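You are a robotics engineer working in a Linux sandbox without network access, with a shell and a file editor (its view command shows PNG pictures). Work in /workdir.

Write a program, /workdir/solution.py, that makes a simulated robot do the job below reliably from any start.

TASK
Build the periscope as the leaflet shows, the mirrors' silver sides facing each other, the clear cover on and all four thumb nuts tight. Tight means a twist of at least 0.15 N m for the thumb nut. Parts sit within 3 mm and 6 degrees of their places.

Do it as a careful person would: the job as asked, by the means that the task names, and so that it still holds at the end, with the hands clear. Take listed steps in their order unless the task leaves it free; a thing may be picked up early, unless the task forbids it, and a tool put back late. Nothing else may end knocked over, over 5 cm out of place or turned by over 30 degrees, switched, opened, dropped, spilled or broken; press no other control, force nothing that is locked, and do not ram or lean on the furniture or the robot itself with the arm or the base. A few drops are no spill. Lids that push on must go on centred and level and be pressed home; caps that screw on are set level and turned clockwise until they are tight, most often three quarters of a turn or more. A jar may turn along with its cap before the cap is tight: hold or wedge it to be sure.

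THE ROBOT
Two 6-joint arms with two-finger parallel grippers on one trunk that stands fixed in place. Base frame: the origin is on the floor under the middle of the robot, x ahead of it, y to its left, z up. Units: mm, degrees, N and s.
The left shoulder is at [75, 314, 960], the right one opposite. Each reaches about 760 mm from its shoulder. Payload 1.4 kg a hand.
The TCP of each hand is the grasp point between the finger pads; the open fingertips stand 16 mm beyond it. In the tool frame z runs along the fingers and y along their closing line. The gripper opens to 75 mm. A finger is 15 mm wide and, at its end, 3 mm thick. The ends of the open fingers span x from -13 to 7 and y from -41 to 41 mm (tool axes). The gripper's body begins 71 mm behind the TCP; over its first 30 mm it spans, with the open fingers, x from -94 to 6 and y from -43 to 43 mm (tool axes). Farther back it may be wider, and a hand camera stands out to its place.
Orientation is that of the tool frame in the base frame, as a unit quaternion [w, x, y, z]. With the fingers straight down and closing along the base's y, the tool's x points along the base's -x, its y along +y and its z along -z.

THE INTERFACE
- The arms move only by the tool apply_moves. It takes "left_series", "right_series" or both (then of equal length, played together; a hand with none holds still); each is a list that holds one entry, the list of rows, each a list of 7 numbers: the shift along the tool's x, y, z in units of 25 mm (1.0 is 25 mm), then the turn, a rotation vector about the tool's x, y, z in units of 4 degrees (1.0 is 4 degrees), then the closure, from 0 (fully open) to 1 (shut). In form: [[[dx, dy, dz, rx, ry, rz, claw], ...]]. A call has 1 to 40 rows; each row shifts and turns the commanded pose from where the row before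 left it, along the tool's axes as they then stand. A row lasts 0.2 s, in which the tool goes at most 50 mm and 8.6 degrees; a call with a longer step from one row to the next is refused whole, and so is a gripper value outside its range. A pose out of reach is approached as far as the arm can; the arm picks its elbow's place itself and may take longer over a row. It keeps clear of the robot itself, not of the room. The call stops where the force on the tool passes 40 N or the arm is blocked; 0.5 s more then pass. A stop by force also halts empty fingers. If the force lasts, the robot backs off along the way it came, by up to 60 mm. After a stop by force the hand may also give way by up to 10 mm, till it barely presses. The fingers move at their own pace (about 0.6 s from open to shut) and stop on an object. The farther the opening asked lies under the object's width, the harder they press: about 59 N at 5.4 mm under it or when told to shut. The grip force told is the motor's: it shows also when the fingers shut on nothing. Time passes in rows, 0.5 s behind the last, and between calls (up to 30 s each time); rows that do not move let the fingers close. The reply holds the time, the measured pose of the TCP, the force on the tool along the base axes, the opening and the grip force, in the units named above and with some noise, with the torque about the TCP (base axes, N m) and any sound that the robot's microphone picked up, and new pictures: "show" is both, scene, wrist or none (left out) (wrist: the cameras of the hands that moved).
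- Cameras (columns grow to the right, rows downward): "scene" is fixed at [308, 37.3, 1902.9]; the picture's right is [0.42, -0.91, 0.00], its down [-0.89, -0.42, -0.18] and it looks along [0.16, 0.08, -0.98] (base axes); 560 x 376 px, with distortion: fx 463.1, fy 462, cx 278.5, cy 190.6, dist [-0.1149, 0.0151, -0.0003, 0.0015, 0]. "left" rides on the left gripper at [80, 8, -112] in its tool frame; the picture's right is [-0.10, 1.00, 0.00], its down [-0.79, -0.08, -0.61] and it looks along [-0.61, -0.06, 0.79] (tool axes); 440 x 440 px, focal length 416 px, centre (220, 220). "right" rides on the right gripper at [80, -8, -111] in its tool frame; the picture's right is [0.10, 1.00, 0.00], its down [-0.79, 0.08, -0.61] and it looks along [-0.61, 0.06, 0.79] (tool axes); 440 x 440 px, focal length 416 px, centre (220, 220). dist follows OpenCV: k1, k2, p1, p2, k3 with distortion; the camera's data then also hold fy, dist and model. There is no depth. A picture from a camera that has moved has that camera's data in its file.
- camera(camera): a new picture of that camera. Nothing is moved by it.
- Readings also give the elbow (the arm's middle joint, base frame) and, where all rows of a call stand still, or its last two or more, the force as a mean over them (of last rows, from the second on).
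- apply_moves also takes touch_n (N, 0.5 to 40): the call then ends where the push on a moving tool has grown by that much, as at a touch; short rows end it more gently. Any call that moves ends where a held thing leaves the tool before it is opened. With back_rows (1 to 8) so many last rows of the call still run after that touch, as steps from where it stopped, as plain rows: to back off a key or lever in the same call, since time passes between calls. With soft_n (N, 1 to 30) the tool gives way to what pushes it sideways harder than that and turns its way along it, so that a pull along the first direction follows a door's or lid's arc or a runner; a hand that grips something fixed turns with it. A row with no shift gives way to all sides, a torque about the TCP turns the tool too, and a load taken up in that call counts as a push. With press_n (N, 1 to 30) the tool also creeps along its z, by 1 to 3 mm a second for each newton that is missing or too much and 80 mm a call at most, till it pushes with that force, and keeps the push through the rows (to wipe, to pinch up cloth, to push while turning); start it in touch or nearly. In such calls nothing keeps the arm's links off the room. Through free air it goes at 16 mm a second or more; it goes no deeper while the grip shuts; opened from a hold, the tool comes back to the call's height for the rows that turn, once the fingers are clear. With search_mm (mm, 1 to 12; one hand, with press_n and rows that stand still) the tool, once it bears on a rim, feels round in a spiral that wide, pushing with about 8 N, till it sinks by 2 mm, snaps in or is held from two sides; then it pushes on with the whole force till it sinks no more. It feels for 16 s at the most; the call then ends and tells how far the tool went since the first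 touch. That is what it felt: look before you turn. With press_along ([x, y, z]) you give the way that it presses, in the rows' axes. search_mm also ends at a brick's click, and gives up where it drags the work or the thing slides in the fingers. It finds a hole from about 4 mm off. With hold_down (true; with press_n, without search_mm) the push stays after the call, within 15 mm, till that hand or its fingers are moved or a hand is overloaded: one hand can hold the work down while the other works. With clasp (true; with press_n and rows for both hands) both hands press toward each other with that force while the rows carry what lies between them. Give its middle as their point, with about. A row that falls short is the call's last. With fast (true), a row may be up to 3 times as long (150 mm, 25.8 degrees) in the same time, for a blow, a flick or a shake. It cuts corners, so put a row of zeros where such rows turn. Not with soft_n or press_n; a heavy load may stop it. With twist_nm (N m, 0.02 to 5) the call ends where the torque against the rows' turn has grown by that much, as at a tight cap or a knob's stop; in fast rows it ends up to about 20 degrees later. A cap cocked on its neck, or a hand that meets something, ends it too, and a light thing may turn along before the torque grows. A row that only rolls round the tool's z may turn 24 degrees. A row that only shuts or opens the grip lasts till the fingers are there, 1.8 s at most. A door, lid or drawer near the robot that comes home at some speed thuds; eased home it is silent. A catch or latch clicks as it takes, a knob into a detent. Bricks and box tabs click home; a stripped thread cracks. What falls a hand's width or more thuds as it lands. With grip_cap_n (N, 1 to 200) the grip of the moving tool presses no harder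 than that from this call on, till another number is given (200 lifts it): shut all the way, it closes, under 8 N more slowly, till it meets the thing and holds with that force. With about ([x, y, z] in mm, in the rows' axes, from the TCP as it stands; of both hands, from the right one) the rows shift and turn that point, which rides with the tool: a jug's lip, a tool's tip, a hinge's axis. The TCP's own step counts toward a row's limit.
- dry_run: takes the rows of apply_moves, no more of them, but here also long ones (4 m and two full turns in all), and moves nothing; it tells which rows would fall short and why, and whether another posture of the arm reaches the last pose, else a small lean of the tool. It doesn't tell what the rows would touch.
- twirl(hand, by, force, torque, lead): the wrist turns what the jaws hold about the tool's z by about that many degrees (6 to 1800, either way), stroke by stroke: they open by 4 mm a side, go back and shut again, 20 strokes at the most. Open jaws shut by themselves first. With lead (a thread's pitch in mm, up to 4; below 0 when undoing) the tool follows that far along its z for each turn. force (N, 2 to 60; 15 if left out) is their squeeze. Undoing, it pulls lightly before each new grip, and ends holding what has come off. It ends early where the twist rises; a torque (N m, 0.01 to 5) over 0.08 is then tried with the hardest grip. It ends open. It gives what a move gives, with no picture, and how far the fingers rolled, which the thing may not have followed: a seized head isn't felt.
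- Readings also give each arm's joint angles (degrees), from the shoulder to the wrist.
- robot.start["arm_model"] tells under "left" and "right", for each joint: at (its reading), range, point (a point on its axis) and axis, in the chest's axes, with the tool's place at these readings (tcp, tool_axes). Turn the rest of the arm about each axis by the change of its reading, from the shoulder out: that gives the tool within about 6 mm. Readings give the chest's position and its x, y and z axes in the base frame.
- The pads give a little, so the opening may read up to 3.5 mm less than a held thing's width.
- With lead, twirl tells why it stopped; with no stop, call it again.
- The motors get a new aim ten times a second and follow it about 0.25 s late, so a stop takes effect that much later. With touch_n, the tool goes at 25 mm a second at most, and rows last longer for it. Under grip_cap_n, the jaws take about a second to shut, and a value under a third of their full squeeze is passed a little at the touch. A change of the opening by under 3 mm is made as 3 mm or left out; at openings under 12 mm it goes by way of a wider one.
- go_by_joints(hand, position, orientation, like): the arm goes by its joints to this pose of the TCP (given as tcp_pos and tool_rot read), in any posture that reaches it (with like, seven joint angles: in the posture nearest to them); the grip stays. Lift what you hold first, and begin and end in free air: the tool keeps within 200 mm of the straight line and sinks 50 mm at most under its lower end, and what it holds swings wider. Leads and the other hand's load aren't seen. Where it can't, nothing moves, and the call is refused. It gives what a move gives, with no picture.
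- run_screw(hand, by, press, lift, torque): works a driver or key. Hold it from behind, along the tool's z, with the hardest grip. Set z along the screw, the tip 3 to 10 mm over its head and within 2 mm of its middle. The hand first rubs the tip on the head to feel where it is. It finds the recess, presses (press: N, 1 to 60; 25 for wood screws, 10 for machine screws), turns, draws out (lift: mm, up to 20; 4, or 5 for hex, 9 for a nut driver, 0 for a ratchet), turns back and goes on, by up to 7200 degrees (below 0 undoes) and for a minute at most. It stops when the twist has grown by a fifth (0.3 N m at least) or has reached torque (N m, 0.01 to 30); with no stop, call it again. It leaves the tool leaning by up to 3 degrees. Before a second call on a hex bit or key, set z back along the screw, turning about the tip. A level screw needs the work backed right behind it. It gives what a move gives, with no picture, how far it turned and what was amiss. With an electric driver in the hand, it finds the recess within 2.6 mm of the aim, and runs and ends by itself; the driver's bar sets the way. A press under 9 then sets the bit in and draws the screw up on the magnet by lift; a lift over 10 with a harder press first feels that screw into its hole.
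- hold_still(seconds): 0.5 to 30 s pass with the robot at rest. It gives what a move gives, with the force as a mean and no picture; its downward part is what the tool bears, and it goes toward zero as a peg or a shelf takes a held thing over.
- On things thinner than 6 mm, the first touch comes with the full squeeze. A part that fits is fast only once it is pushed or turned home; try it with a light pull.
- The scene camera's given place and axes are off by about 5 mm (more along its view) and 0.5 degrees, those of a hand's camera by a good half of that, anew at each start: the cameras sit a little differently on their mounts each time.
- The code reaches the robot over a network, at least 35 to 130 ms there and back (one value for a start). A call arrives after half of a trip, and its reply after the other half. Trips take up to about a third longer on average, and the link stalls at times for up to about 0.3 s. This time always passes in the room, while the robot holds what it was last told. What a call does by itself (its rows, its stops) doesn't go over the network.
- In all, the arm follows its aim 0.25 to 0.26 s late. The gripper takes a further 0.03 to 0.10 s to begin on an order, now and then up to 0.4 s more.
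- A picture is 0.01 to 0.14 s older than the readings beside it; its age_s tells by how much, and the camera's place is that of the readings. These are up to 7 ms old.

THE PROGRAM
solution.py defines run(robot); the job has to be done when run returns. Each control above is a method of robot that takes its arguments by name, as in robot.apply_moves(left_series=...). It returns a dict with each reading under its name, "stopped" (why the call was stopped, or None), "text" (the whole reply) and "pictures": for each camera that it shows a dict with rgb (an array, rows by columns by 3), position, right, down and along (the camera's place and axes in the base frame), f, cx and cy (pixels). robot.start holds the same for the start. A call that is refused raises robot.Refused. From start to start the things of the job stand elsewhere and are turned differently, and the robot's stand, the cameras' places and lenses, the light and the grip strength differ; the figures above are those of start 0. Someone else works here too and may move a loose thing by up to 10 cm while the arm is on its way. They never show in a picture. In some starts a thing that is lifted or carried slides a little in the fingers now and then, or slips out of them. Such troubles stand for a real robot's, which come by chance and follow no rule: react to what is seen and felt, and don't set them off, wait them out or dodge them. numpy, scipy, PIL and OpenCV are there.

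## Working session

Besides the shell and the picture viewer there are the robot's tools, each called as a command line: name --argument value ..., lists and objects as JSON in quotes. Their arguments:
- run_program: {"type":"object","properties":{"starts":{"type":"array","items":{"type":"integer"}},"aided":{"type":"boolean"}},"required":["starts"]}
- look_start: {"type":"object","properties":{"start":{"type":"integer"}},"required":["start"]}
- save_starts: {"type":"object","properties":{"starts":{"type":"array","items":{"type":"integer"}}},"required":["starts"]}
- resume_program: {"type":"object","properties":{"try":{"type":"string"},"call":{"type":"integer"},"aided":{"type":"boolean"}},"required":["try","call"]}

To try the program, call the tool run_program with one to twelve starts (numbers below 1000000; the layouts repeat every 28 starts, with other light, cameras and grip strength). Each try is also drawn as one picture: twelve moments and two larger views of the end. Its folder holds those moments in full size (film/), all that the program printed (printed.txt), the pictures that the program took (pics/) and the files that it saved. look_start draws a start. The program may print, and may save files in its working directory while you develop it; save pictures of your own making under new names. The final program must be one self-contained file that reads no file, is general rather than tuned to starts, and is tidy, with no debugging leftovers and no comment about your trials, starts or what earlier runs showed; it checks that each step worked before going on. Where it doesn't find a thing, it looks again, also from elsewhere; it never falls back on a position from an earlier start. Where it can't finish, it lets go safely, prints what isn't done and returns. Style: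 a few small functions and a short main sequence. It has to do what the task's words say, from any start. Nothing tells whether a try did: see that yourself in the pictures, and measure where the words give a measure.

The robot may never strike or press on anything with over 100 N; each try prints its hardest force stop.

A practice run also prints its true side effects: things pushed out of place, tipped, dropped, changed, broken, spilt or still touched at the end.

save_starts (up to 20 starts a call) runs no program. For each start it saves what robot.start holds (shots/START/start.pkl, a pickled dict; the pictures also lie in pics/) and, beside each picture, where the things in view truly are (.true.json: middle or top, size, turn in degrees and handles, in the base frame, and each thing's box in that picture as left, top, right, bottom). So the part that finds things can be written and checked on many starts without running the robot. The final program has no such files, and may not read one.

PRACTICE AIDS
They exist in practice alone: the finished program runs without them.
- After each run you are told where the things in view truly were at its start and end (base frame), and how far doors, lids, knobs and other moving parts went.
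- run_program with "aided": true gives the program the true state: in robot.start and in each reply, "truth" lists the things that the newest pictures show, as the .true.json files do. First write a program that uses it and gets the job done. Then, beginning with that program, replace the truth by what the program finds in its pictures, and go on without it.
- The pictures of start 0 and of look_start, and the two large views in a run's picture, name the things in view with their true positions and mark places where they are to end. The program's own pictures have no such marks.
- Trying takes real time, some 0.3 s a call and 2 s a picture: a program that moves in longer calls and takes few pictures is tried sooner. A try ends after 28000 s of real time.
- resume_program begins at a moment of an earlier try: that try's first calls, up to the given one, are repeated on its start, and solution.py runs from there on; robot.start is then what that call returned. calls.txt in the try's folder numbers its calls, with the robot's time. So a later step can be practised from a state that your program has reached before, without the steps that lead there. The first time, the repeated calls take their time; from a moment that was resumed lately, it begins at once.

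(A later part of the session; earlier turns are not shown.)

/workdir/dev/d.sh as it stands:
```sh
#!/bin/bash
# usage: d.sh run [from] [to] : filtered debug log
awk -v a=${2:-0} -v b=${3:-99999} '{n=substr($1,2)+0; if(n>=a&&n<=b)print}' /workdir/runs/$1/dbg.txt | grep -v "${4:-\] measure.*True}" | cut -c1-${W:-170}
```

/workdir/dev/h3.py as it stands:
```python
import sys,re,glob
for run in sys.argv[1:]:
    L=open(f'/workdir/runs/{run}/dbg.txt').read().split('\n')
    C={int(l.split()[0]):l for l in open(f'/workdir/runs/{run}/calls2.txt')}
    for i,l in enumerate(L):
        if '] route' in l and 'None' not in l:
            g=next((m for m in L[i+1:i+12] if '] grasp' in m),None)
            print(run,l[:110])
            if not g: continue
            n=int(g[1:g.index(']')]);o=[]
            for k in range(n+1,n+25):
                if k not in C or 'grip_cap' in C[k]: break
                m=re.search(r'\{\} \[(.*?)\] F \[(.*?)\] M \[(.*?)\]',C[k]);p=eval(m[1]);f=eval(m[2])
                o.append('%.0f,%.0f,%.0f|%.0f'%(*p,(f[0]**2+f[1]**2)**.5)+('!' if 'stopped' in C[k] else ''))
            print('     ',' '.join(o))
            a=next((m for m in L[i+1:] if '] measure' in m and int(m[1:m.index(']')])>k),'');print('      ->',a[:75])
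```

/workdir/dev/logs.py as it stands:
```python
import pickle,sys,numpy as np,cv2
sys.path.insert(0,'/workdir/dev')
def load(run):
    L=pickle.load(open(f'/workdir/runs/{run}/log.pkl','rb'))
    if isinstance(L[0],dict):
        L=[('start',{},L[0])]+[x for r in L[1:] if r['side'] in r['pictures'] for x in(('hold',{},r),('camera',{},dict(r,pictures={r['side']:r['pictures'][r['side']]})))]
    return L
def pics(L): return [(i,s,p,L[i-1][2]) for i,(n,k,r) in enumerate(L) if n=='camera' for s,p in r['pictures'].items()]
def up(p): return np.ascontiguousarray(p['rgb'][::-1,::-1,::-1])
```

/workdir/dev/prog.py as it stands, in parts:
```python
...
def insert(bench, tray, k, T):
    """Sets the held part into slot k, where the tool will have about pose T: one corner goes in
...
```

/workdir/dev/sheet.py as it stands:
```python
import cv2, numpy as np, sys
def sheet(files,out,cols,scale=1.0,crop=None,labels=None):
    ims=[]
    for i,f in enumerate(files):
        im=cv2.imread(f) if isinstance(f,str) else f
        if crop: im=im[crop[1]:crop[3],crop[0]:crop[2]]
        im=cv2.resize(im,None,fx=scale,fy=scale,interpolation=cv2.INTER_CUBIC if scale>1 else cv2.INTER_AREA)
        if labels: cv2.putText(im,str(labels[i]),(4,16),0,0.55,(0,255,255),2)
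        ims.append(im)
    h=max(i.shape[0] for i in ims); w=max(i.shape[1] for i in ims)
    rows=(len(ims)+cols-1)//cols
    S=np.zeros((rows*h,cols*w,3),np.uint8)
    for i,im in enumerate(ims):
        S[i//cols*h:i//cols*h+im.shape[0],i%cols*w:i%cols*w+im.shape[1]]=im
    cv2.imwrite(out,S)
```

View /workdir/v/a.png

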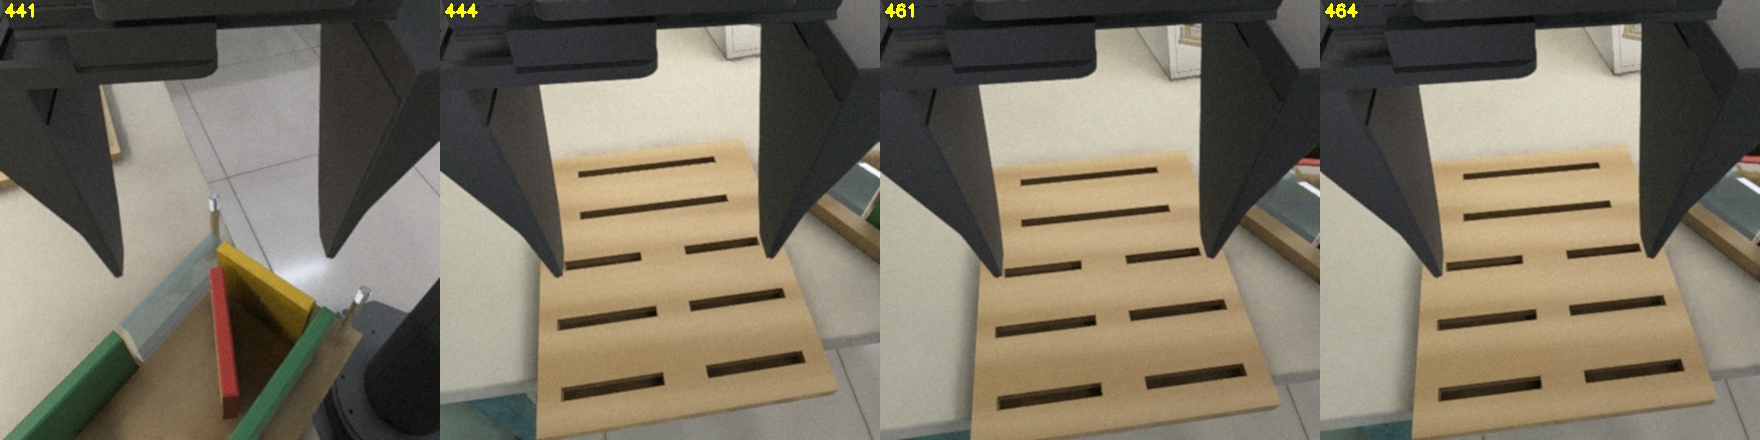

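```bash
cd /workdir; grep -E 'FAILED|DONE|route' runs/020_start78/dbg.txt | cut -c1-170; python dev/h3.py 020_start78
```

```text
[58] DONE finding the things
[58] route board 16 [594.45  31.48  27.61] [444.45  51.48  27.61]
[134] DONE the end wall in groove 1
[170] DONE the end wall in groove 2
[170] route rack 4 [546.83 286.17  -0.11] [516.83 296.17  -0.11]
[228] DONE the long wall in groove 3
[228] route rack 6 [519.1  294.62   0.96] [469.1  294.62   6.96]
[293] DONE the long wall in groove 4
[326] DONE the pane in groove 5
[361] DONE the pane in groove 6
[402] DONE the mirror in groove 7
[436] DONE the mirror in groove 8
[456] DONE the rack in its place
[499] DONE the cover
[618] DONE thumb nut 1
[618] route board 20 [444.11  67.13  29.58] [424.11  -2.87 -84.42]
[770] DONE thumb nut 2
[920] DONE thumb nut 3
[920] route board 29 [421.    -0.94 -82.6 ] [421.    -0.94  85.4 ]
[958] route board 2 [424.06  -1.37  79.19] [424.06  -1.37  85.19]
[1175] FAILED fit_nut () the board is not where the arm can work on it
[1182] route board 13 [ 370.32 -141.78   32.73] [420.32 -21.78  86.73]
[1483] FAILED fit_nut () the board is not to be seen
[1490] route board 2 [405.05 -14.06  81.34] [415.05 -14.06  87.34]
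[1532] FAILED fit_nut () the board is not to be seen
[1534] route board 2 [405.05 -14.06  81.34] [415.05 -14.06  87.34]
[1574] FAILED fit_nut () the board is not to be seen
[1576] route board 2 [405.05 -14.06  81.34] [415.05 -14.06  87.34]
[1616] FAILED fit_nut () the board is not to be seen
020_start78 [58] route board 16 [594.45  31.48  27.61] [444.45  51.48  27.61]
      530,63,767|7 510,74,766|7 490,84,766|6 470,84,766|6 449,84,766|7 429,86,765|6 408,85,765|1 388,86,765|5 387,86,765|4 387,86,765|5 386,85,765|3 386,85,765|4 387,85,765|4 389,87,765|3
      -> [94] measure l board True [471, 531] [448.49  59.72  28.94] d [1.78 3.58 0.
020_start78 [170] route rack 4 [546.83 286.17  -0.11] [516.83 296.17  -0.11]
      492,337,801|7 480,344,803|8 474,345,804|3 469,346,804|6 466,346,803|4 463,346,803|2 465,344,803|4
      -> [195] measure l rack True [348, 448] [519.57 293.23   0.75] d [ 5.59 -3.18 
020_start78 [228] route rack 6 [519.1  294.62   0.96] [469.1  294.62   6.96]
      462,342,800|6 445,338,801|8 415,335,800|8 410,334,801|6 409,335,800|7 411,333,800|2
      -> [252] measure l rack True [376, 464] [470.78 292.26   7.85] d [ 4.01 -0.82 
020_start78 [618] route board 20 [444.11  67.13  29.58] [424.11  -2.87 -84.42]
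      439,54,834|6 429,42,834|6 426,33,834|3 426,24,835|5 425,15,835|7 423,7,835|5 422,-4,835|2 422,-2,834|3 422,-1,835|5 422,0,835|2 423,0,835|4 424,-2,835|7
      -> [646] measure l board True [234, 335] [421.74  -2.36 -82.96] d [5.02 1.32 1
020_start78 [920] route board 29 [421.    -0.94 -82.6 ] [421.    -0.94  85.4 ]
      425,2,834|7 425,2,834|8 424,2,834|1 424,2,835|6 425,3,835|8 422,3,835|2 423,2,835|6 422,1,835|9 422,-0,835|6 423,-1,835|8 423,-2,835|4 424,-3,835|4 426,-4,835|5 427,-5,835|4 426,-5,835|2 426,-6,836|5
      -> [958] measure l board True [217, 314] [424.06  -1.37  79.19] d [-1.2  -0.24
020_start78 [958] route board 2 [424.06  -1.37  79.19] [424.06  -1.37  85.19]
      431,2,834|3 430,2,834|1 431,2,834|10
      -> [982] measure l board True [210, 312] [425.43   0.3   84.62] d [-0.28  2.84
020_start78 [1182] route board 13 [ 370.32 -141.78   32.73] [420.32 -21.78  86.73]
      370,-130,832|4 379,-108,832|6 389,-88,832|7 390,-67,832|5 390,-46,833|5 411,-28,832|8 421,-17,832|7 420,-16,833|6
      -> [1208] measure r board True [238, 337] [420.03 -24.08  86.07] d [ 1.65 -3.6
020_start78 [1490] route board 2 [405.05 -14.06  81.34] [415.05 -14.06  87.34]
020_start78 [1534] route board 2 [405.05 -14.06  81.34] [415.05 -14.06  87.34]
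020_start78 [1576] route board 2 [405.05 -14.06  81.34] [415.05 -14.06  87.34]
```

View /workdir/runs/020_start78/film.png

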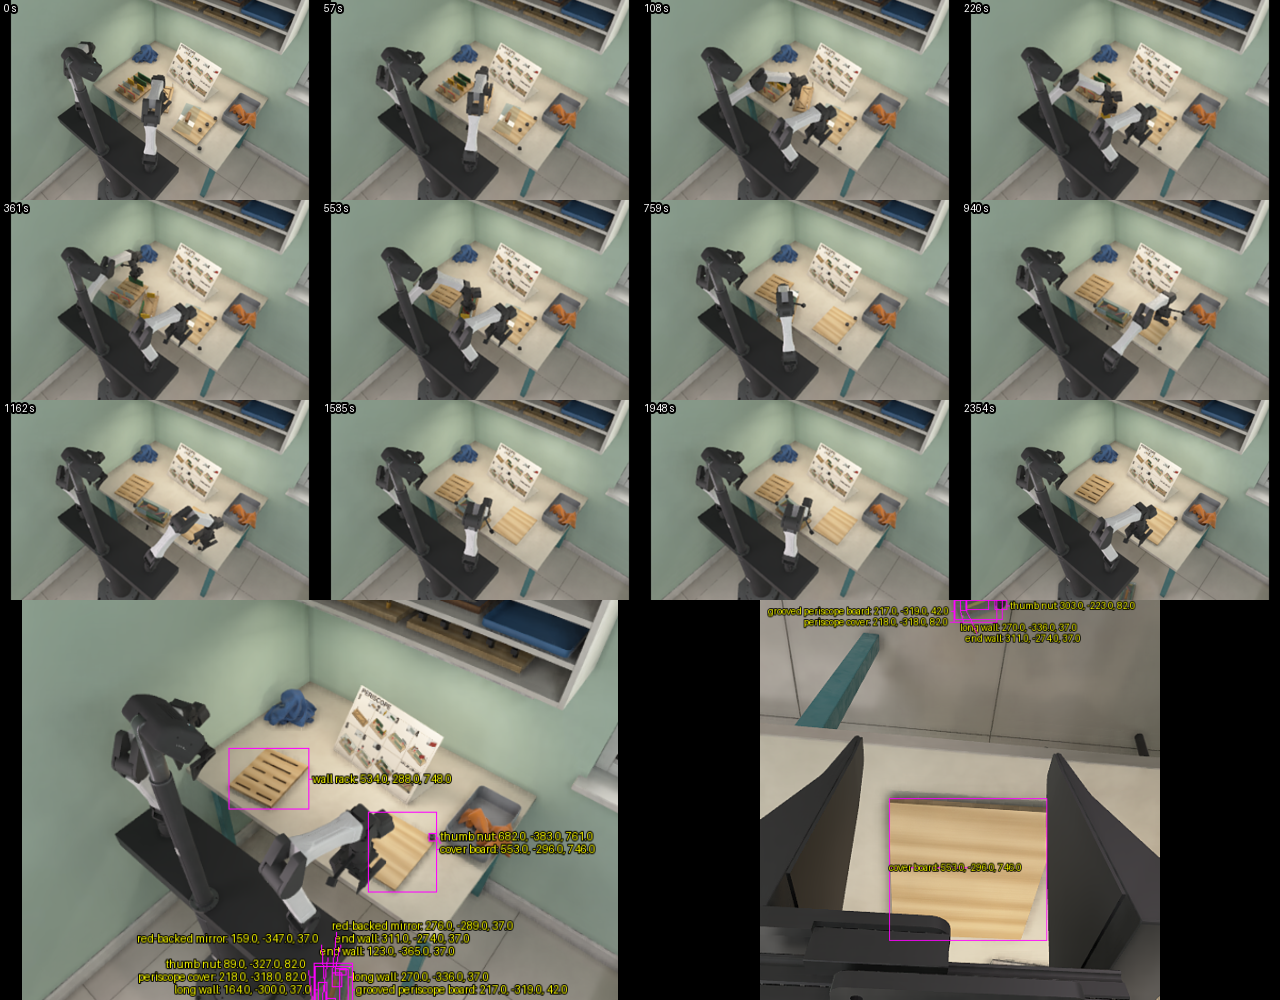

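```bash
cd /workdir; W=165 dev/d.sh 020_start78 982 1182 "   estimate\|find_nut\|nut again\|TIME" | head -120
```

```text
[982] measure l board True [210, 312] [425.43   0.3   84.62] d [-0.28  2.84 -0.52] local [ 0.15 -0.68  0.81 -0.22 -0.04  0.  ]
[998] measure r cover's board True [198, 198] [ 545.74 -298.19   -0.35] d [0.13 0.07 0.01] local [-0.12  0.58 -1.26 -0.09  0.08  0.17]
[998] measure r cover's board True [205, 211] [ 545.76 -298.19   -0.35] d [ 0.02  0.01 -0.  ] local [-1.47 -1.79 -1.85 -0.31  0.31 -0.09]
[998] measure r cover's board True [96, 114] [ 545.74 -298.18   -0.36] d [-0.01  0.01 -0.01] local [-0.96 -0.16 -0.85 -0.06  0.19  0.02]
[998] measure r cover's board True [171, 174] [ 545.79 -298.21   -0.37] d [ 0.04 -0.04 -0.01] local [-0.43 -1.19 -0.72 -0.16  0.11 -0.05]
[998] measure r cover's board True [177, 179] [ 545.8  -298.21   -0.38] d [ 0.01 -0.   -0.  ] local [-0.22 -0.43 -0.64 -0.08  0.07 -0.08]
[998] spots [(687.0, -388.0, 3)]
[1001] measure r cover's board True [79, 99] [ 545.46 -298.09   -0.35] d [-0.34  0.12  0.03] local [-3.51  0.2  -0.94 -0.2   0.41  0.5 ]
[1004] measure r cover's board False [56, 64] [ 545.46 -298.09   -0.35] d [0. 0. 0.] local 
[1004] grip tilt 0 [ 674.69 -385.94  762.66] az 20 lean 36 side -0 room 4.8 clear 3.5 share 0.89 cost 0.59 w 26 None
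[1008] measure r cover's board False [58, 69] [ 545.46 -298.09   -0.35] d [0. 0. 0.] local 
[1022] grasp r [ 0.72 -0.29 -0.19 -0.38 -0.07  0.18] 24.3
[1027] measure r board True [126, 183] [424.71  -0.15  84.52] d [-0.71 -0.45 -0.1 ] local [-0.15  0.28  1.31  0.17 -0.09  0.03]
[1030] measure r board True [130, 186] [424.5   -0.56  84.47] d [-0.21 -0.4  -0.05] local [ 0.21 -0.24  1.15  0.08 -0.12 -0.05]
[1033] measure r board True [139, 207] [424.37  -0.88  84.46] d [-0.13 -0.33 -0.01] local [ 0.3  -0.28  1.73  0.04 -0.14  0.02]
[1033] in hand nut [ 2.04  0.02 -1.23  0.03 -1.71 -0.03]
[1038]   dab 5 0 [ 4.09  6.84  0.16  1.97 -0.7   0.03] 841.0 [-1.4  1.2  1.3]
[1041] measure r board True [128, 183] [424.85  -2.15  84.39] d [ 0.48 -1.26 -0.07] local [ 0.44 -0.09  2.21  0.08 -0.16 -0.04]
[1046]   dab 0 0 [ 1.44  1.13 -0.06  0.63 -0.34 -0.5 ] 841.2 [-3.2 -2.2  4.2]
[1049] measure r board True [113, 204] [422.92  -3.54  84.11] d [-1.93 -1.39 -0.28] local [-0.03 -0.11  2.11  0.02 -0.15  0.01]
[1051]   dab 1.7 270 [ 3.24  2.52 -0.21  0.62 -0.46 -1.22] 841.2 [-1.5 -1.3  2.1]
[1054] measure r board True [131, 208] [420.67  -3.54  84.09] d [-2.25 -0.   -0.03] local [-0.3   0.21  1.75  0.09 -0.05  0.05]
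[1059]   dab 1.7 90 [ 0.35  0.87 -0.11  0.59  0.04  0.1 ] 840.9 [-5.2 -3.   6.8]
[1062] measure r board True [133, 204] [418.45  -4.7   84.1 ] d [-2.22 -1.16  0.01] local [-0.35 -0.06  1.23  0.02 -0.01  0.04]
[1067]   dab 1.7 210 [ 6.18  6.2   0.54  1.18 -1.28 -0.25] 841.4 [-3.2 -0.8  6.8]
[1070] measure r board True [133, 200] [418.64  -6.27  84.03] d [ 0.19 -1.57 -0.07] local [ 0.26 -0.18  1.54  0.03 -0.1  -0.03]
[1077]   dab 1.7 30 [ 0.61  2.43 -0.14  1.05 -0.37 -0.97] 840.9 [-4.4 -3.2  8.1]
[1080] measure r board True [130, 207] [416.91  -6.91  83.45] d [-1.73 -0.64 -0.58] local [-0.11  0.02  1.65  0.06 -0.07  0.  ]
[1085]   dab 1.7 330 [ 0.73  0.24 -0.26  0.47 -0.07 -0.86] 840.9 [-4.9 -3.1  6.8]
[1088] measure r board True [132, 202] [413.15  -7.33  82.81] d [-3.76 -0.42 -0.63] local [-0.58  0.01  1.14 -0.   -0.01  0.05]
[1092]   dab 1.7 150 [ 1.39  2.17 -0.33  1.24 -0.28 -0.32] 840.6 [-5.7 -4.1  9.2]
[1095] measure r board True [132, 207] [412.9   -7.66  83.11] d [-0.25 -0.33  0.3 ] local [ 0.05  0.02  1.48  0.02 -0.06  0.02]
[1100]   dab 3.2 0 [ 4.97  6.47  1.83  1.5  -1.5   0.2 ] 843.2 [ 1.4  3.3 -2.2]
[1103] measure r board True [128, 182] [413.33 -10.87  83.02] d [ 0.43 -3.21 -0.09] local [ 0.21 -0.54  0.96 -0.02 -0.01 -0.06]
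[1110]   dab 3.2 45 [ 1.22  2.11 -0.06  0.81 -0.17 -0.13] 840.8 [-4.2 -1.2  6.5]
[1113] measure r board True [133, 202] [410.77 -12.43  82.66] d [-2.56 -1.56 -0.36] local [-0.37 -0.11  1.03  0.04 -0.01  0.02]
[1117]   dab 3.2 90 [ 0.29  2.23  0.01  1.18 -0.37 -0.35] 840.9 [-3.9 -2.6  5.9]
[1120] measure r board True [127, 205] [407.5  -15.58  82.13] d [-3.26 -3.15 -0.53] local [-0.28 -0.38  1.53  0.01 -0.1   0.01]
[1122]   dab 3.2 135 [ 0.3   2.38 -0.29  0.78 -0.29 -0.27] 841.1 [-4.9 -2.6  3.9]
[1125] measure r board True [107, 207] [406.61 -17.56  82.06] d [-0.9  -1.98 -0.07] local [ 0.18 -0.13  1.31  0.08 -0.17 -0.01]
[1131]   dab 3.2 180 [ 1.08  3.13  0.18  1.02 -0.35 -0.78] 841.2 [-3.3 -1.   4.1]
[1134] measure r board True [70, 203] [407.35 -12.6   82.38] d [0.74 4.96 0.33] local [ 0.    0.78  0.06  0.04 -0.03  0.07]
[1137]   dab 3.2 225 [ 0.82  1.88  0.62  0.99 -0.15 -0.88] 840.6 [-5.  -3.5 10.6]
[1140] measure r board True [74, 202] [407.11 -14.28  81.72] d [-0.24 -1.68 -0.66] local [ 0.06 -0.32 -0.   -0.02  0.01 -0.06]
[1144]   dab 3.2 270 [ 0.97  1.71  0.61  1.07 -0.24 -0.55] 840.7 [-5.  -2.9 10.4]
[1147] measure r board True [60, 195] [405.68  -8.84  81.74] d [-1.42  5.44  0.01] local [-0.27  1.    1.21  0.08 -0.1   0.12]
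[1150]   dab 3.2 315 [ 0.72  1.43  0.06  0.79 -0.22 -0.96] 841.1 [-3.  -2.9  6.5]
[1153] measure r board True [75, 205] [401.44 -10.16  80.49] d [-4.24 -1.31 -1.24] local [-0.65 -0.09 -0.05 -0.02  0.04  0.02]
[1158] measure r board False [35, 193] [401.44 -10.16  80.49] d [0. 0. 0.] local 
[1163] measure r board False [35, 301] [401.44 -10.16  80.49] d [0. 0. 0.] local 
[1166] measure r board False [60, 341] [401.44 -10.16  80.49] d [0. 0. 0.] local 
[1169] measure r board False [22, 309] [401.44 -10.16  80.49] d [0. 0. 0.] local 
[1172] measure r board False [38, 287] [401.44 -10.16  80.49] d [0. 0. 0.] local 
[1173]   ! apply_moves {} None ['heard: thud']
[1175] measure r board True [11, 229] [ 370.32 -141.78   32.73] d [ -31.13 -131.63  -47.76] local [-0.33  0.48 -0.47  0.12  0.08  0.  ]
[1175] FAILED fit_nut () the board is not where the arm can work on it
[1182] route board 13 [ 370.32 -141.78   32.73] [420.32 -21.78  86.73]
```

```bash
cd /workdir; python - <<'E'
import sys;sys.path.insert(0,'/workdir/dev')
from logs import *
from sheet import sheet
L=load('020_start78')
want=[1033,1041,1088,1125,1134,1153,1158,1163,1166,1169,1172,1175]
P=[(i,p) for i,s,p,r in pics(L) if i in want]
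sheet([up(p) for _,p in P],'/workdir/v/a.png',4,0.9,labels=[i for i,_ in P])
E
awk '$1>=1022 && $1<=1052' runs/020_start78/calls2.txt | cut -c1-150;awk '$1>=1148 && $1<=1182' runs/020_start78/calls2.txt | cut -c1-150
```

```text
1022 1532.2 apply_moves r {'grip_cap_n': 200} [677.6, -387.4, 778.0] F [4.5, -1.8, 1.6] M [0.0, 0.07, -0.02] op 24.3 52.3  
1023 1533.2 apply_moves r {} [677.7, -387.6, 787.2] F [-4.0, 1.6, -0.2] M [-0.03, 0.02, -0.03] op 24.3 51.9  
1024 1534.7 apply_moves r {} [677.4, -387.4, 845.6] F [0.5, -0.4, -2.6] M [-0.02, -0.05, 0.0] op 24.3 52.0  
1025 1538.3 apply_moves r {} [367.7, -112.0, 899.8] F [3.1, 0.6, 0.2] M [-0.04, 0.06, 0.0] op 24.3 52.6  
1028 1540.7 apply_moves r {} [364.7, -112.7, 877.6] F [-0.2, -0.1, 0.5] M [-0.05, 0.03, -0.01] op 24.3 52.0  
1031 1543.1 apply_moves r {} [364.8, -113.3, 858.3] F [0.0, 0.2, 1.1] M [-0.08, 0.05, -0.02] op 24.3 52.1  
1034 1545.5 apply_moves r {} [359.9, -114.4, 850.6] F [3.3, 1.3, -0.8] M [-0.06, 0.02, 0.02] op 24.3 52.4  
1035 1546.2 apply_moves r {} [360.3, -113.2, 850.7] F [-1.4, -0.6, 1.1] M [-0.02, 0.02, 0.0] op 24.3 52.8  
1036 1547.0 apply_moves r {} [360.3, -113.2, 850.7] F [-0.6, -0.7, 1.1] M [-0.03, -0.02, 0.02] op 24.3 51.9  
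1037 1547.8 apply_moves r {} [361.2, -113.0, 850.0] F [0.0, -0.3, 1.7] M [-0.06, 0.04, 0.01] op 24.3 51.4  
1038 1550.9 apply_moves r {} [364.9, -106.3, 841.0] F [-1.4, 1.2, 1.3] M [0.04, -0.02, -0.02] op 24.3 52.3  
1039 1552.3 apply_moves r {} [360.7, -110.3, 852.8] F [0.0, 0.2, -1.4] M [0.06, -0.03, 0.01] op 24.3 51.5  
1042 1554.3 apply_moves r {} [366.3, -114.0, 850.8] F [-1.1, -0.3, 2.9] M [-0.02, 0.04, -0.04] op 24.3 52.1  
1043 1555.0 apply_moves r {} [365.7, -115.1, 848.9] F [1.2, 0.9, -0.5] M [0.06, 0.05, 0.02] op 24.3 52.2  
1044 1555.8 apply_moves r {} [365.3, -116.3, 848.8] F [2.5, 1.0, -0.3] M [0.0, 0.05, -0.02] op 24.3 51.4  
1045 1556.6 apply_moves r {} [366.4, -115.9, 849.8] F [-0.1, -0.8, -1.6] M [-0.01, 0.01, -0.01] op 24.3 51.9  
1046 1559.8 apply_moves r {} [367.7, -114.6, 841.2] F [-3.2, -2.2, 4.2] M [0.04, 0.14, -0.06] op 24.3 51.7  
1047 1561.3 apply_moves r {} [366.3, -116.1, 853.1] F [0.0, -0.3, -2.1] M [0.06, -0.02, 0.02] op 24.3 52.3  
1050 1563.3 apply_moves r {} [364.0, -115.3, 851.3] F [-1.6, -0.8, -0.1] M [0.01, -0.03, 0.02] op 24.3 51.7  
1051 1566.5 apply_moves r {} [367.5, -112.5, 841.2] F [-1.5, -1.3, 2.1] M [0.1, 0.31, -0.06] op 24.3 52.3  
1052 1567.9 apply_moves r {} [363.5, -115.6, 850.9] F [0.2, -0.2, -1.7] M [0.02, -0.03, -0.03] op 24.3 51.4  
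1148 1675.3 apply_moves r {} [337.1, -119.3, 845.7] F [1.8, -0.5, -4.1] M [0.21, -0.16, 0.01] op 24.3 51.9  
1149 1676.1 apply_moves r {} [337.1, -117.7, 845.8] F [-2.5, -2.0, -3.5] M [0.06, -0.07, 0.03] op 24.3 51.9  
1150 1679.5 apply_moves r {} [342.2, -112.8, 841.1] F [-3.0, -2.9, 6.5] M [0.1, 0.09, -0.08] op 24.3 52.4  
1151 1680.8 apply_moves r {} [336.7, -116.9, 850.5] F [1.7, 1.8, -6.8] M [0.09, -0.05, -0.03] op 24.3 52.2  
1154 1683.6 apply_moves r {} [328.5, -125.9, 892.8] F [-1.2, -0.1, -9.4] M [-0.23, 0.08, 0.02] op 24.3 52.2  
1155 1684.6 apply_moves r {} [330.7, -121.3, 897.5] F [-1.5, -1.4, -6.9] M [-0.19, 0.1, 0.04] op 24.3 52.2  
1156 1685.3 apply_moves r {} [335.5, -118.1, 899.7] F [0.7, -1.1, -6.3] M [-0.32, 0.18, 0.05] op 24.3 51.9  
1159 1688.1 apply_moves r {} [335.0, -119.2, 939.4] F [0.8, 1.1, -10.0] M [-0.25, 0.13, 0.02] op 24.3 51.6  
1160 1690.5 apply_moves r {} [336.0, -71.5, 964.2] F [-4.2, -4.0, -4.1] M [0.22, -0.17, 0.05] op 24.3 52.0  
1161 1691.3 apply_moves r {} [330.9, -76.4, 951.5] F [-1.3, -1.3, -2.0] M [0.13, -0.11, 0.04] op 24.3 51.9  
1164 1696.2 apply_moves r {} [397.1, -110.8, 949.6] F [-5.6, -3.4, -6.1] M [0.02, -0.04, -0.07] op 24.3 52.5  
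1167 1702.6 apply_moves r {} [296.8, -14.8, 947.4] F [4.4, 5.0, -4.6] M [-0.17, 0.26, 0.15] op 24.3 52.3  
1170 1707.8 apply_moves r {} [308.4, -293.5, 989.3] F [5.6, 1.1, -6.1] M [-0.18, 0.31, 0.09] op 24.3 52.0  
1173 1712.1 apply_moves r {} [331.1, -123.0, 993.7] F [-2.7, -1.7, -1.8] M [-0.02, -0.05, 0.03] op 24.3 52.3  ['heard: thud']
1176 1715.5 apply_moves l {'grip_cap_n': 200} [210.7, 345.4, 991.4] F [0.7, -0.3, -0.2] M [-0.02, -0.02, -0.01] op 74.6 0.1  
1177 1717.1 apply_moves r {} [333.8, -121.7, 995.1] F [-3.3, -1.9, -2.8] M [0.0, -0.01, 0.01] op 24.3 52.1  
1178 1721.2 apply_moves r {} [678.5, -387.8, 909.1] F [7.8, -1.9, 0.5] M [-0.07, 0.07, -0.05] op 24.3 51.8  
1179 1725.0 apply_moves r {} [678.5, -386.8, 778.8] F [-9.6, 2.4, 0.8] M [-0.03, -0.01, -0.03] op 24.3 52.0  
1180 1726.6 apply_moves r {'grip_cap_n': 200} [678.9, -386.8, 779.2] F [1.5, -0.7, 0.2] M [0.01, 0.03, 0.03] op 38.2 0.1  
1181 1729.2 apply_moves r {} [679.4, -386.8, 919.8] F [-7.9, 2.4, -0.9] M [0.03, -0.06, 0.01] op 38.2 0.0  
1182 1730.8 apply_moves r {'grip_cap_n': 200} [678.7, -386.3, 918.7] F [2.5, -0.6, 1.5] M [0.04, 0.05, -0.02] op 75.0 0.0  
```

View /workdir/v/a.png

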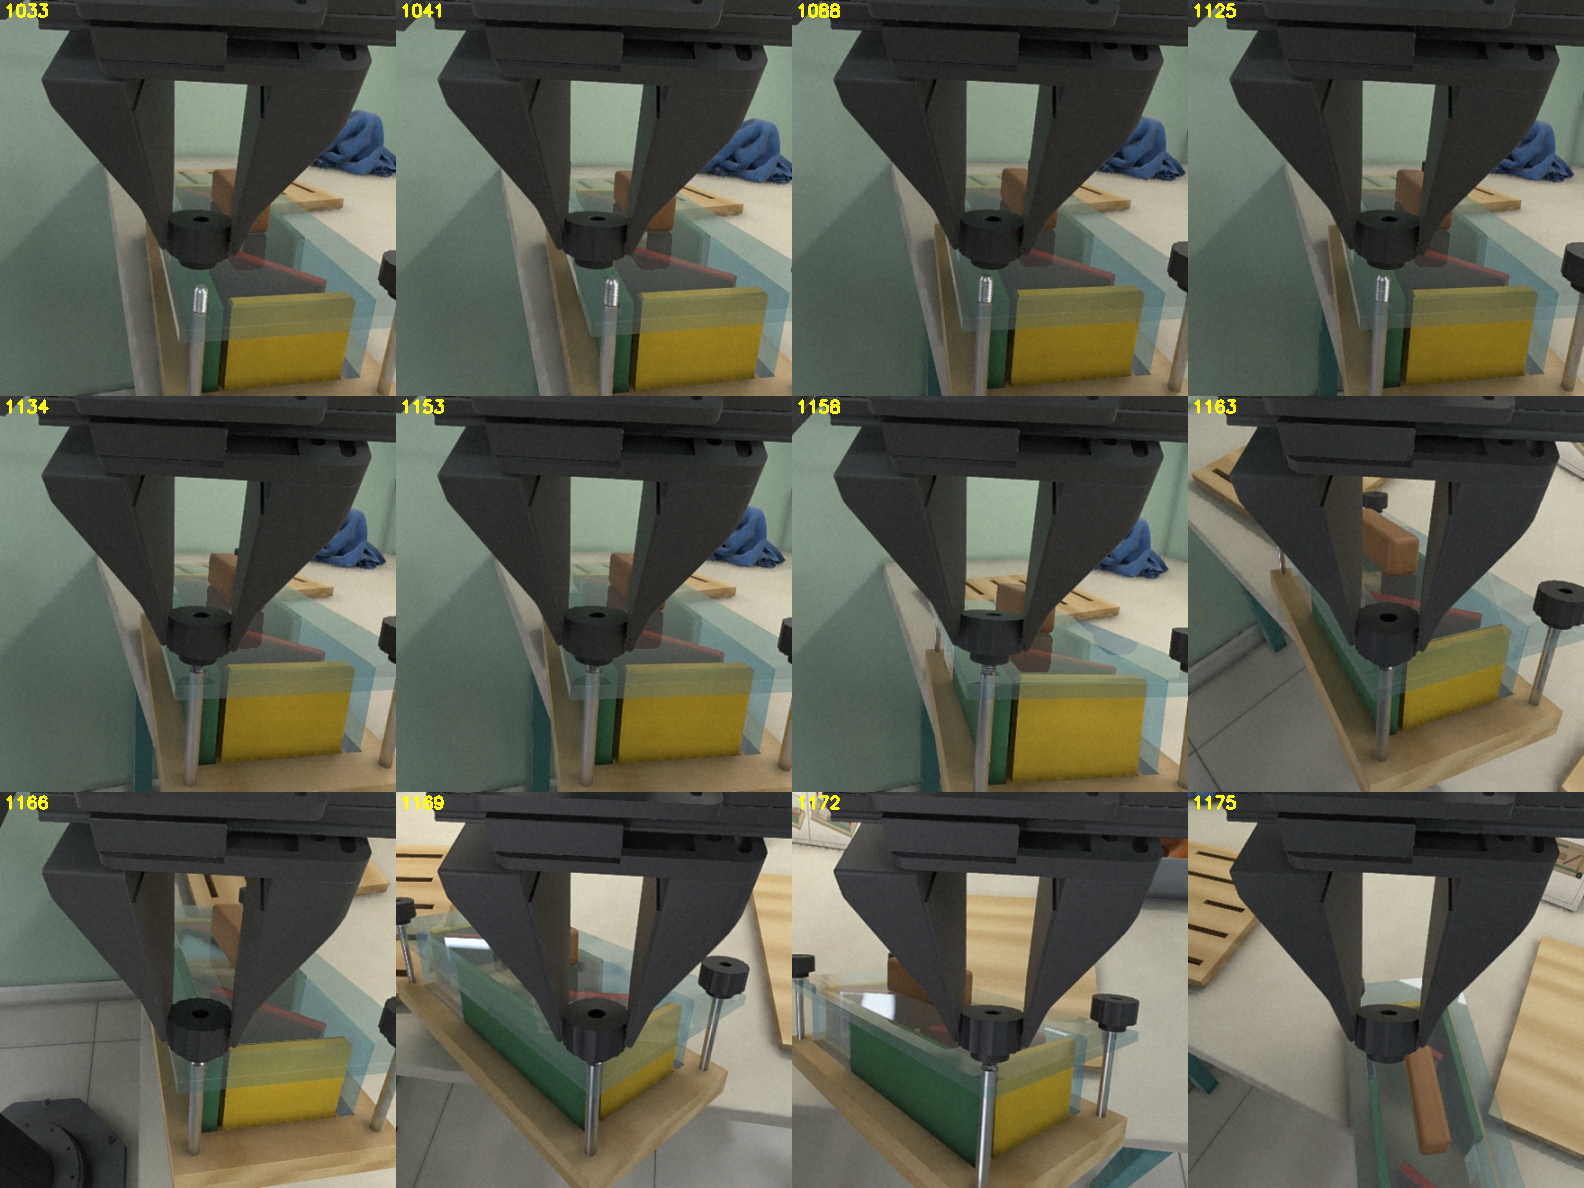

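```bash
cd /workdir; for r in 019_start34 020_start57 020_start82 020_start83 020_start78; do echo $r; awk '{n=substr($1,2)+0; if(n<1040||"'$r'"!="020_start78")print}' runs/$r/dbg.txt | grep -E "dab|in hand nut|grip tilt 0 .*None|nut height" | cut -c1-125 | awk '/nut height/{if(p)next;p=1;print;next}{p=0;print}' ; done | grep -v "^$" | head -130
```

```text
019_start34
[730] grip tilt 0 [ 579.96 -436.63  762.62] az -130 lean -0 side 0 room 6.0 clear 4.6 share 0.89 cost 0.00 w 26 None
[753] in hand nut [ 0.51 -0.13 -0.04  0.01  0.94 -0.  ]
[756]   dab 5 0 [ 1.58 -2.43  2.6  -1.39 -1.08 -0.57] 838.6 [-0.7  2.9 16.5]
[764]   dab 0 0 [-1.92 -1.54  2.18 -0.62  0.1  -0.86] 838.8 [ 1.3  2.3 12.9]
[771]   dab 1.7 90 [ 0.29 -0.79  2.6  -0.48 -0.83 -0.25] 839.2 [ 1.1  3.1 13.7]
[781]   dab 1.7 270 [-1.48 -0.7  -1.93 -0.22  0.09 -0.51] 834.8 [-4.1  0.1  4.4]
[790] nut height [118.63 -48.77  70.84] 0.9866666666666667 [ 416.   -192.46] [405.29 -64.76 -62.75]
[930] grip tilt 0 [ 383.63 -299.16  763.22] az 100 lean 0 side 0 room 25.5 clear 4.7 share 0.89 cost 0.00 w 26 None
[971] grip tilt 0 [ 383.38 -299.11  763.47] az -20 lean -0 side 0 room 41.4 clear 5.5 share 0.89 cost 0.00 w 26 None
[991] in hand nut [ 2.21 -0.1  -0.4   0.02  0.22  0.  ]
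[994]   dab 5 0 [ 1.83 -1.09  1.64 -0.53 -0.81 -0.64] 840.0 [-2.4 -0.2  7.6]
[1004]   dab 0 0 [-0.24  0.8  -1.84 -0.29  0.02 -0.99] 836.3 [2.7 2.1 3.9]
[1013] nut height [118.52  49.26  71.09] 0.972972972972973 [ 505.62 -143.78] [406.41 -62.44 -62.  ]
020_start57
[505] grip tilt 0 [ 414.19 -178.63  762.21] az 80 lean -0 side -0 room 44.7 clear 4.2 share 0.89 cost 0.00 w 26 None
[526] in hand nut [ 0.08 -0.06 -0.53 -0.04  1.43 -0.  ]
[531]   dab 5 0 [ 2.07 -1.71  3.47 -0.35 -1.19 -0.76] 839.3 [-1.9  0.5  8.5]
[539]   dab 0 0 [-0.29 -0.05 -1.36 -0.1  -0.15 -0.69] 835.2 [4.1 4.4 4.6]
[548] nut height [118.54 -49.13  71.  ] 0.9864864864864865 [406.43 -31.51] [445.01  90.62 -84.89]
[714] grip tilt 0 [ 415.22 -237.66  763.19] az 100 lean -0 side 0 room 36.5 clear 5.2 share 0.89 cost 0.00 w 26 None
[737] in hand nut [ 0.82 -0.09  0.85 -0.01 -1.46 -0.  ]
[744]   dab 5 0 [ 1.66 -0.49  3.78 -0.32 -0.95 -0.31] 838.5 [ 0.8  2.8 12.7]
[751]   dab 0 0 [-0.26 -0.51 -0.94  0.03  0.22 -0.35] 834.1 [1.5 2.7 7. ]
[760] nut height [-118.67  -49.11   70.56] 1.0 [394.34 -51.05] [401.8   77.26  64.13]
[883] grip tilt 0 [ 415.47 -237.35  763.34] az 110 lean -0 side 0 room 26.6 clear 5.3 share 0.89 cost 0.00 w 26 None
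[907] in hand nut [ 0.35 -0.11  0.21  0.02  1.   -0.  ]
[910]   dab 5 0 [-2.71  0.92  3.45  0.41  1.03 -0.36] 843.8 [ 3.   0.4 15.3]
[916]   dab 0 0 [ 0.62  0.21 -0.43 -0.06 -0.48 -0.19] 839.7 [-1.  -0.8  1.3]
[925] nut height [-118.9    49.03   71.75] 1.0 [304.83  -6.94] [400.34  78.88  64.27]
[1094] grip tilt 0 [ 422.53 -271.16  762.85] az 70 lean 0 side 0 room 45.7 clear 4.8 share 0.89 cost 0.00 w 26 None
[1115] in hand nut [ 0.63 -0.09  0.11 -0.03  0.94 -0.  ]
[1119]   dab 5 0 [ 2.25 -2.22  2.71 -0.6  -1.27 -0.13] 838.2 [ 1.9  1.8 10.3]
[1129]   dab 0 0 [ 0.33  0.12 -1.37  0.19 -0.09 -0.26] 834.5 [2.3 1.6 3.5]
[1138] nut height [118.66  49.14  71.21] 0.9864864864864865 [474.28 -82.63] [392.58  16.34 -73.  ]
020_start82
[603] grip tilt 0 [ 420.83 -419.04  763.15] az -20 lean -0 side 0 room 40.2 clear 5.2 share 0.89 cost 0.00 w 26 None
[628] in hand nut [ 0.35 -0.09 -0.14 -0.01  1.5  -0.  ]
[635]   dab 5 0 [-0.03 -1.55  3.01 -0.93 -0.79 -0.44] 841.1 [ 2.   1.3 10.6]
[642]   dab 0 0 [-0.76 -0.3  -1.82 -0.24  0.3  -0.31] 836.6 [2.3 2.2 6.6]
[651] nut height [-118.83  -49.3    70.97] 0.9866666666666667 [ 456.82 -140.37] [419.69 -17.15  84.17]
[727] grip tilt 0 [ 523.52 -434.12  762.2 ] az 90 lean -0 side -0 room 16.4 clear 4.2 share 0.89 cost 0.00 w 26 None
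[748] in hand nut [-0.45 -0.08  2.42  0.    0.84 -0.  ]
[755]   dab 5 0 [ 1.34 -1.94  4.11 -0.79 -0.46 -0.42] 838.8 [-1.9  3.5 19.8]
[763]   dab 0 0 [ 0.23 -0.38 -0.08 -0.02 -0.24 -0.36] 834.8 [ 0.2  3.4 11.2]
[772] nut height [-118.99   48.91   71.62] 0.972972972972973 [ 358.53 -128.76] [419.16 -15.85  84.14]
[881] grip tilt 0 [ 565.25 -373.    761.65] az -120 lean -0 side 0 room 12.0 clear 3.6 share 0.89 cost 0.00 w 26 None
[905] in hand nut [-0.41  0.08 -1.06 -0.01  1.5   0.  ]
[909]   dab 5 0 [ 1.87 -2.25  3.57 -1.43 -0.95 -0.65] 842.1 [-1.3  3.2 17. ]
[915]   dab 0 0 [-0.09 -0.29 -1.19  0.14  0.14 -0.47] 837.9 [0.  1.2 7.2]
[924] nut height [118.82 -48.95  70.83] 0.918918918918919 [ 410.41 -175.15] [432.11 -48.54 -77.39]
[1058] grip tilt 0 [ 439.61 -354.14  763.67] az 0 lean -0 side -0 room 39.3 clear 5.7 share 0.89 cost 0.00 w 26 None
[1083] in hand nut [ 0.02 -0.04 -0.29 -0.01  1.66 -0.  ]
[1086]   dab 5 0 [ 1.09 -1.78  4.47 -1.29 -0.77 -0.9 ] 842.2 [ 1.1  2.4 10. ]
[1093]   dab 0 0 [ 0.49 -0.25 -0.34  0.11 -0.13 -0.35] 837.9 [4.2 2.5 3.5]
[1102] nut height [118.63  49.43  71.69] 1.0 [ 505.52 -153.1 ] [431.93 -48.34 -77.52]
020_start83
[536] grip tilt 0 [ 608.37 -345.46  760.2 ] az -20 lean 16 side -0 room 4.2 clear 2.9 share 0.67 cost 0.28 w 26 None
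[559] in hand nut [ 2.64  0.11 -1.37 -0.04 -0.27 -0.  ]
[566]   dab 5 0 [ 1.49  1.06  4.51  0.28 -0.18 -0.3 ] 842.2 [-3.7 -2.6 14.3]
[574]   dab 0 0 [-0.41 -0.54 -0.26 -0.05  0.2  -0.47] 838.1 [-0.6 -0.4  7.2]
[583] nut height [-118.64  -49.33   70.72] 0.9864864864864865 [357.87  -6.55] [446.05  86.65  24.16]
[699] grip tilt 0 [ 531.57 -284.78  761.66] az 90 lean 0 side -0 room 26.5 clear 3.7 share 0.89 cost 0.00 w 26 None
[721] in hand nut [ 0.93 -0.15 -1.15  0.    0.84 -0.  ]
[728]   dab 5 0 [ 2.53 -0.81  1.68 -0.47 -1.08 -0.35] 840.8 [ 1.7  2.5 10.7]
[736]   dab 0 0 [-1.62  1.28 -2.79  0.1   0.22 -0.91] 836.7 [0.4 2.7 4.5]
[745] nut height [118.88 -49.06  70.68] 0.9733333333333334 [ 386.82 -136.15] [423.79 -13.19 -84.34]
[872] grip tilt 0 [ 483.34 -313.6   762.59] az 70 lean -0 side -0 room 33.4 clear 4.6 share 0.89 cost 0.00 w 26 None
[892] in hand nut [ 2.29 -0.07 -3.22 -0.    1.38  0.  ]
[895]   dab 5 0 [ 2.96 -2.    1.26 -0.59 -0.73 -0.82] 841.8 [1.6 2.3 8. ]
[905]   dab 0 0 [-0.92 -0.21 -3.22  0.39  0.41 -0.74] 837.8 [2.5 2.1 0.9]
[914] nut height [118.85  48.92  71.15] 0.9864864864864865 [ 480.62 -128.51] [422.42 -14.09 -85.43]
[1053] grip tilt 0 [ 707.57 -344.33  760.01] az 0 lean 40 side -0 room 6.0 clear 2.8 share 0.78 cost 0.64 w 26 None
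[1078] in hand nut [ 4.11  0.14 -0.67 -0.05 -0.4   0.01]
[1084]   dab 5 0 [ 5.42  6.9   4.01  1.73 -1.72  0.07] 829.1 [-3.  -1.9  4.4]
[1092]   dab 0 0 [ 3.5   4.73  0.69  1.35 -0.95  0.08] 826.0 [-5.8 -3.7  8.2]
[1101] nut height [-119.22   48.71   71.07] 1.0 [362.04 -69.39] [433.1   37.13  78.6 ]
020_start78
[520] grip tilt 0 [ 520.81 -354.48  762.14] az 90 lean -0 side 0 room 28.4 clear 4.1 share 0.89 cost 0.00 w 26 None
[543] in hand nut [ 0.6  -0.06 -0.18  0.02  0.9  -0.  ]
[550]   dab 5 0 [ 1.7  -1.61  2.99 -0.71 -0.97 -0.5 ] 841.5 [-3.  -1.7 10.9]
[556]   dab 0 0 [-0.1  -0.36 -0.69 -0.18  0.   -0.36] 837.2 [1.9 3.4 8.8]
[565] nut height [-118.69  -49.35   70.17] 0.972972972972973 [364.73 -36.57] [444.4   64.57  29.24]
[668] grip tilt 0 [ 591.97 -368.43  762.23] az 110 lean -0 side 0 room 6.5 clear 4.2 share 0.89 cost 0.00 w 26 None
[693] in hand nut [-0.5   0.03 -1.51  0.02  1.22  0.  ]
[700]   dab 5 0 [ 0.2  -1.93  4.59 -1.08 -0.73 -0.38] 843.2 [ 0.7  2.1 12.7]
[706]   dab 0 0 [ 0.7  -0.35 -0.43 -0.24 -0.04 -0.5 ] 838.7 [1.8 1.8 8.6]
[715] nut height [119.09 -49.12  70.68] 0.9466666666666667 [ 385.74 -125.05] [420.24  -0.92 -83.1 ]
[818] grip tilt 0 [ 456.7  -357.01  763.55] az 40 lean -0 side 0 room 40.8 clear 5.5 share 0.89 cost 0.00 w 26 None
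[842] in hand nut [-0.75 -0.1  -0.47 -0.    1.76 -0.  ]
[846]   dab 5 0 [ 1.33 -1.65  3.29 -1.04 -0.97 -0.47] 841.5 [ 1.5  3.5 12.2]
[856]   dab 0 0 [-0.49 -0.07 -0.97  0.24 -0.44  0.62] 837.8 [4.1 4.1 7. ]
[865] nut height [118.89  49.25  71.26] 1.0 [ 485.99 -114.01] [422.28  -2.49 -82.75]
[1004] grip tilt 0 [ 674.69 -385.94  762.66] az 20 lean 36 side -0 room 4.8 clear 3.5 share 0.89 cost 0.59 w 26 None
[1033] in hand nut [ 2.04  0.02 -1.23  0.03 -1.71 -0.03]
[1038]   dab 5 0 [ 4.09  6.84  0.16  1.97 -0.7   0.03] 841.0 [-1.4  1.2  1.3]
```

```bash
cd /workdir; head -c 1200 runs/020_start78/calls.txt; echo; ls runs/020_start78/pics | head -8; ls runs/020_start78/pics | wc -l; grep -c camera runs/020_start78/calls.txt; cat runs/020_start78/pics/$(ls runs/020_start78/pics | grep json | sed -n 5p); cat dev/k3.py; cat dev/k2.py; df -h /workdir | tail -1
```

```text
1 2.4 s apply_moves
2 4.3 s apply_moves
3 5.4 s hold_still
4 5.5 s camera
5 6.5 s apply_moves
6 7.6 s hold_still
7 7.7 s camera
8 15.7 s apply_moves
9 16.8 s hold_still
10 16.9 s camera
11 20.2 s apply_moves
12 21.3 s hold_still
13 21.4 s camera
14 24.2 s apply_moves
15 25.8 s apply_moves
16 26.9 s hold_still
17 26.9 s camera
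18 28.1 s apply_moves
19 29.1 s hold_still
20 29.2 s camera
21 32.2 s apply_moves
22 33.2 s hold_still
23 33.3 s camera
24 36.6 s apply_moves
25 39.6 s apply_moves
26 40.6 s hold_still
27 40.7 s camera
28 43.4 s apply_moves
29 44.4 s hold_still
30 44.5 s camera
31 48.9 s apply_moves
32 49.9 s hold_still
33 50.0 s camera
34 53.3 s apply_moves
35 57.4 s apply_moves
36 58.5 s hold_still
37 58.6 s camera
38 61.2 s apply_moves
39 62.3 s hold_still
40 62.4 s camera
41 66.7 s apply_moves
42 67.7 s hold_still
43 67.8 s camera
44 72.1 s apply_moves
45 73.1 s hold_still
46 73.2 s camera
47 75.2 s apply_moves
48 76.3 s hold_still
49 76.3 s camera
50 79.0 s apply_moves
51 80.1 s hold_still
52 80.1 s camera
53 84.5 s apply_moves
54 85.6 s hold_still
55 85.6 s camera
56 89.8 s apply_moves
57 90.9 s hold_still
58 91.0 s camera
59 97.2 s apply_moves
60 101.4 s apply_moves
61 
000_left.json
000_left.png
000_right.json
000_right.png
000_scene.json
000_scene.png
005_left.json
005_left.png
542
268
{"position": [221.1, 308.4, 1104.0], "right": [0.0988, 0.9952, -0.0027], "down": [0.7884, -0.0766, 0.6104], "along": [0.6072, -0.0624, -0.792], "f": 415.7, "cx": 220.0, "cy": 220.0, "age_s": 0.026}from replay import *
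import time
P.TALK=0
class Mock:
    Refused=type('Refused',(Exception,),{})
    def __init__(s,start):
        s.start=start;s.r=dict(start);s.n=0;s.rows=0;s.T={};s.tq=0.05
        for sd in('left','right'):
            w,x,y,z=start[sd+'_tool_rot'];s.T[sd]=pose(start[sd+'_tcp_pos'],Rotation.from_quat([x,y,z,w]).as_matrix())
    def rep(s):
        s.n+=1;s.r=dict(s.r);s.r['stopped']=None;s.r['text']=''
        for sd,T in s.T.items():
            x,y,z,w=Rotation.from_matrix(T[:3,:3]).as_quat();s.r[sd+'_tool_rot']=[w,x,y,z];s.r[sd+'_tcp_pos']=T[:3,3].tolist();s.r[sd+'_wrist_torque']=[0,0,s.tq]
        return s.r
    def apply_moves(s,**k):
        for sd in s.T:
            if sd+'_series' in k:
                rows=k[sd+'_series'][0];assert 1<=len(rows)<=40
                for r in rows:
                    r=np.array(r);assert norm(r[:3])*25<=50 and (norm(r[3:6])*4<=8.6),r
                    s.T[sd]=s.T[sd]@untwist(r[:6]*np.repeat([25,4],3));s.rows+=1
                s.r[sd+'_opening']=max(75*(1-r[6]),25) if s.T[sd][2,3]>800 else 75*(1-r[6])
        return s.rep()
    def hold_still(s,**k): return s.rep()
    def camera(s,**k): return s.rep()
def sim(s):
    r=Mock(pickle.load(open(f'/workdir/shots/{s}/start.pkl','rb')));b=Bench(r);L=lay.layout(s)
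    for tray,n,o in ((b.board,'grooved',0),(b.rack,'rack',90),(b.mat,'cover board',90)):
        t=lay.get(L,n)[0];tray.place[:]=*t['centre'][:2],wrap(t['yaw']+o,180);tray.seen=tray.pose
    b.board.place[:]=440,-20,90;b.board.seen=b.board.pose
    def measure(self,view,tray,*a,**k): tray.seen=tray.pose;return True
    Bench.measure=measure
    b.rack.filled=[False]*8;b.board.filled=[True]*8
    b.rack.place[0]-=80;b.pulled[0]=-80
    put_rack_back(b);print('rack',b.pulled,r.n,r.rows)
    b.board.covered=True
    def drag(bench,tray,places): tray.place[:]=places[-1];print('drag',places[-1])
    P.drag=drag
    P.nut_height=lambda *a:67
    P.start_nut=lambda b,stud:b.board.nuts.__setitem__(stud,0)
    for k in range(4): fit_nut(b);print(b.board.nuts,r.n,r.rows)
    r.tq=0.3
    for k in range(8): tighten_nut(b);print(b.tightened,r.n,r.rows)
sim(int(sys.argv[1]))
from replay import *
import time
P.TALK=0
def sim(s):
    t0=time.time()
    r=R();r.start=pickle.load(open(f'/workdir/shots/{s}/start.pkl','rb'));b=Bench(r);L=lay.layout(s);log=[]
    for tray,n,o in ((b.board,'grooved',OFF[0]),(b.rack,'rack',OFF[1]),(b.mat,'cover board',90)):
        t=lay.get(L,n)[0];tray.place[:]=*t['centre'][:2],wrap(t['yaw']+o,180)
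    t=lay.get(L,'periscope cover')[0];b.cover=shift(*t['centre'][:2],752)@turn(z=t['yaw']+OFF[2])
    b.mirror_turned={6:False,7:True}
    def drag(bench,tray,places):
        poses, options = level(places, tray.top), []
        for arm, (T, width, opening) in product((bench.left, bench.right), handholds(tray)):
            room = np.minimum.accumulate(arm.room(poses @ T, raised(poses @ T, 20)))
            count = int((room > 3).sum())
            options.append(((count, min(room[count - 1], 10)), arm, T, width, opening))
        (count, _), arm, T, width, opening = max(options, key=lambda option: option[0])
        if count < 2: raise Failed(f"the {tray.name} is out of reach")
        d=places[count-1]-tray.place;log.append('%s%s(%d,%d,%d)L%d'%(tray.name[0],arm.side[0],*d,round(-np.degrees(np.arcsin(T[2,0])))))
        tray.place+=d
        if tray is b.rack: b.pulled+=d
    P.drag=drag
    try:
        for g in range(8):
            slot,_,_=plan_part(b,g);b.rack.filled[slot]=False;b.board.filled[g]=True
        b.rack.place-=b.pulled;b.pulled*=0
        log.append('|');bring(b,b.board,lambda *at: can_cover(b,*at));b.board.covered=True;log.append('|')
        st=list(STUDS)
        while st: st.remove(reach_stud(b,st,[b.right])[1])
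        log.append('|');turns={s:0 for s in STUDS}
        for _ in range(8):
            a,stud=reach_stud(b,[(x, y) for x, y in STUDS if turns[x, y] <= min(turns[x, -y], 1)],(b.left,b.right));turns[stud]+=1;log.append(a.side[0]+str(STUDS.index(stud)))
    except Failed as e: log.append('FAILED '+str(e))
    print(s,*log,b.pulled.round(),b.board.place.round(),'%.0fs'%(time.time()-t0),flush=True)
OFF=[0,90,0]
for s in sys.argv[1:]: sim(int(s))
/dev/vda        252G  8.1G   74G  10% /
```

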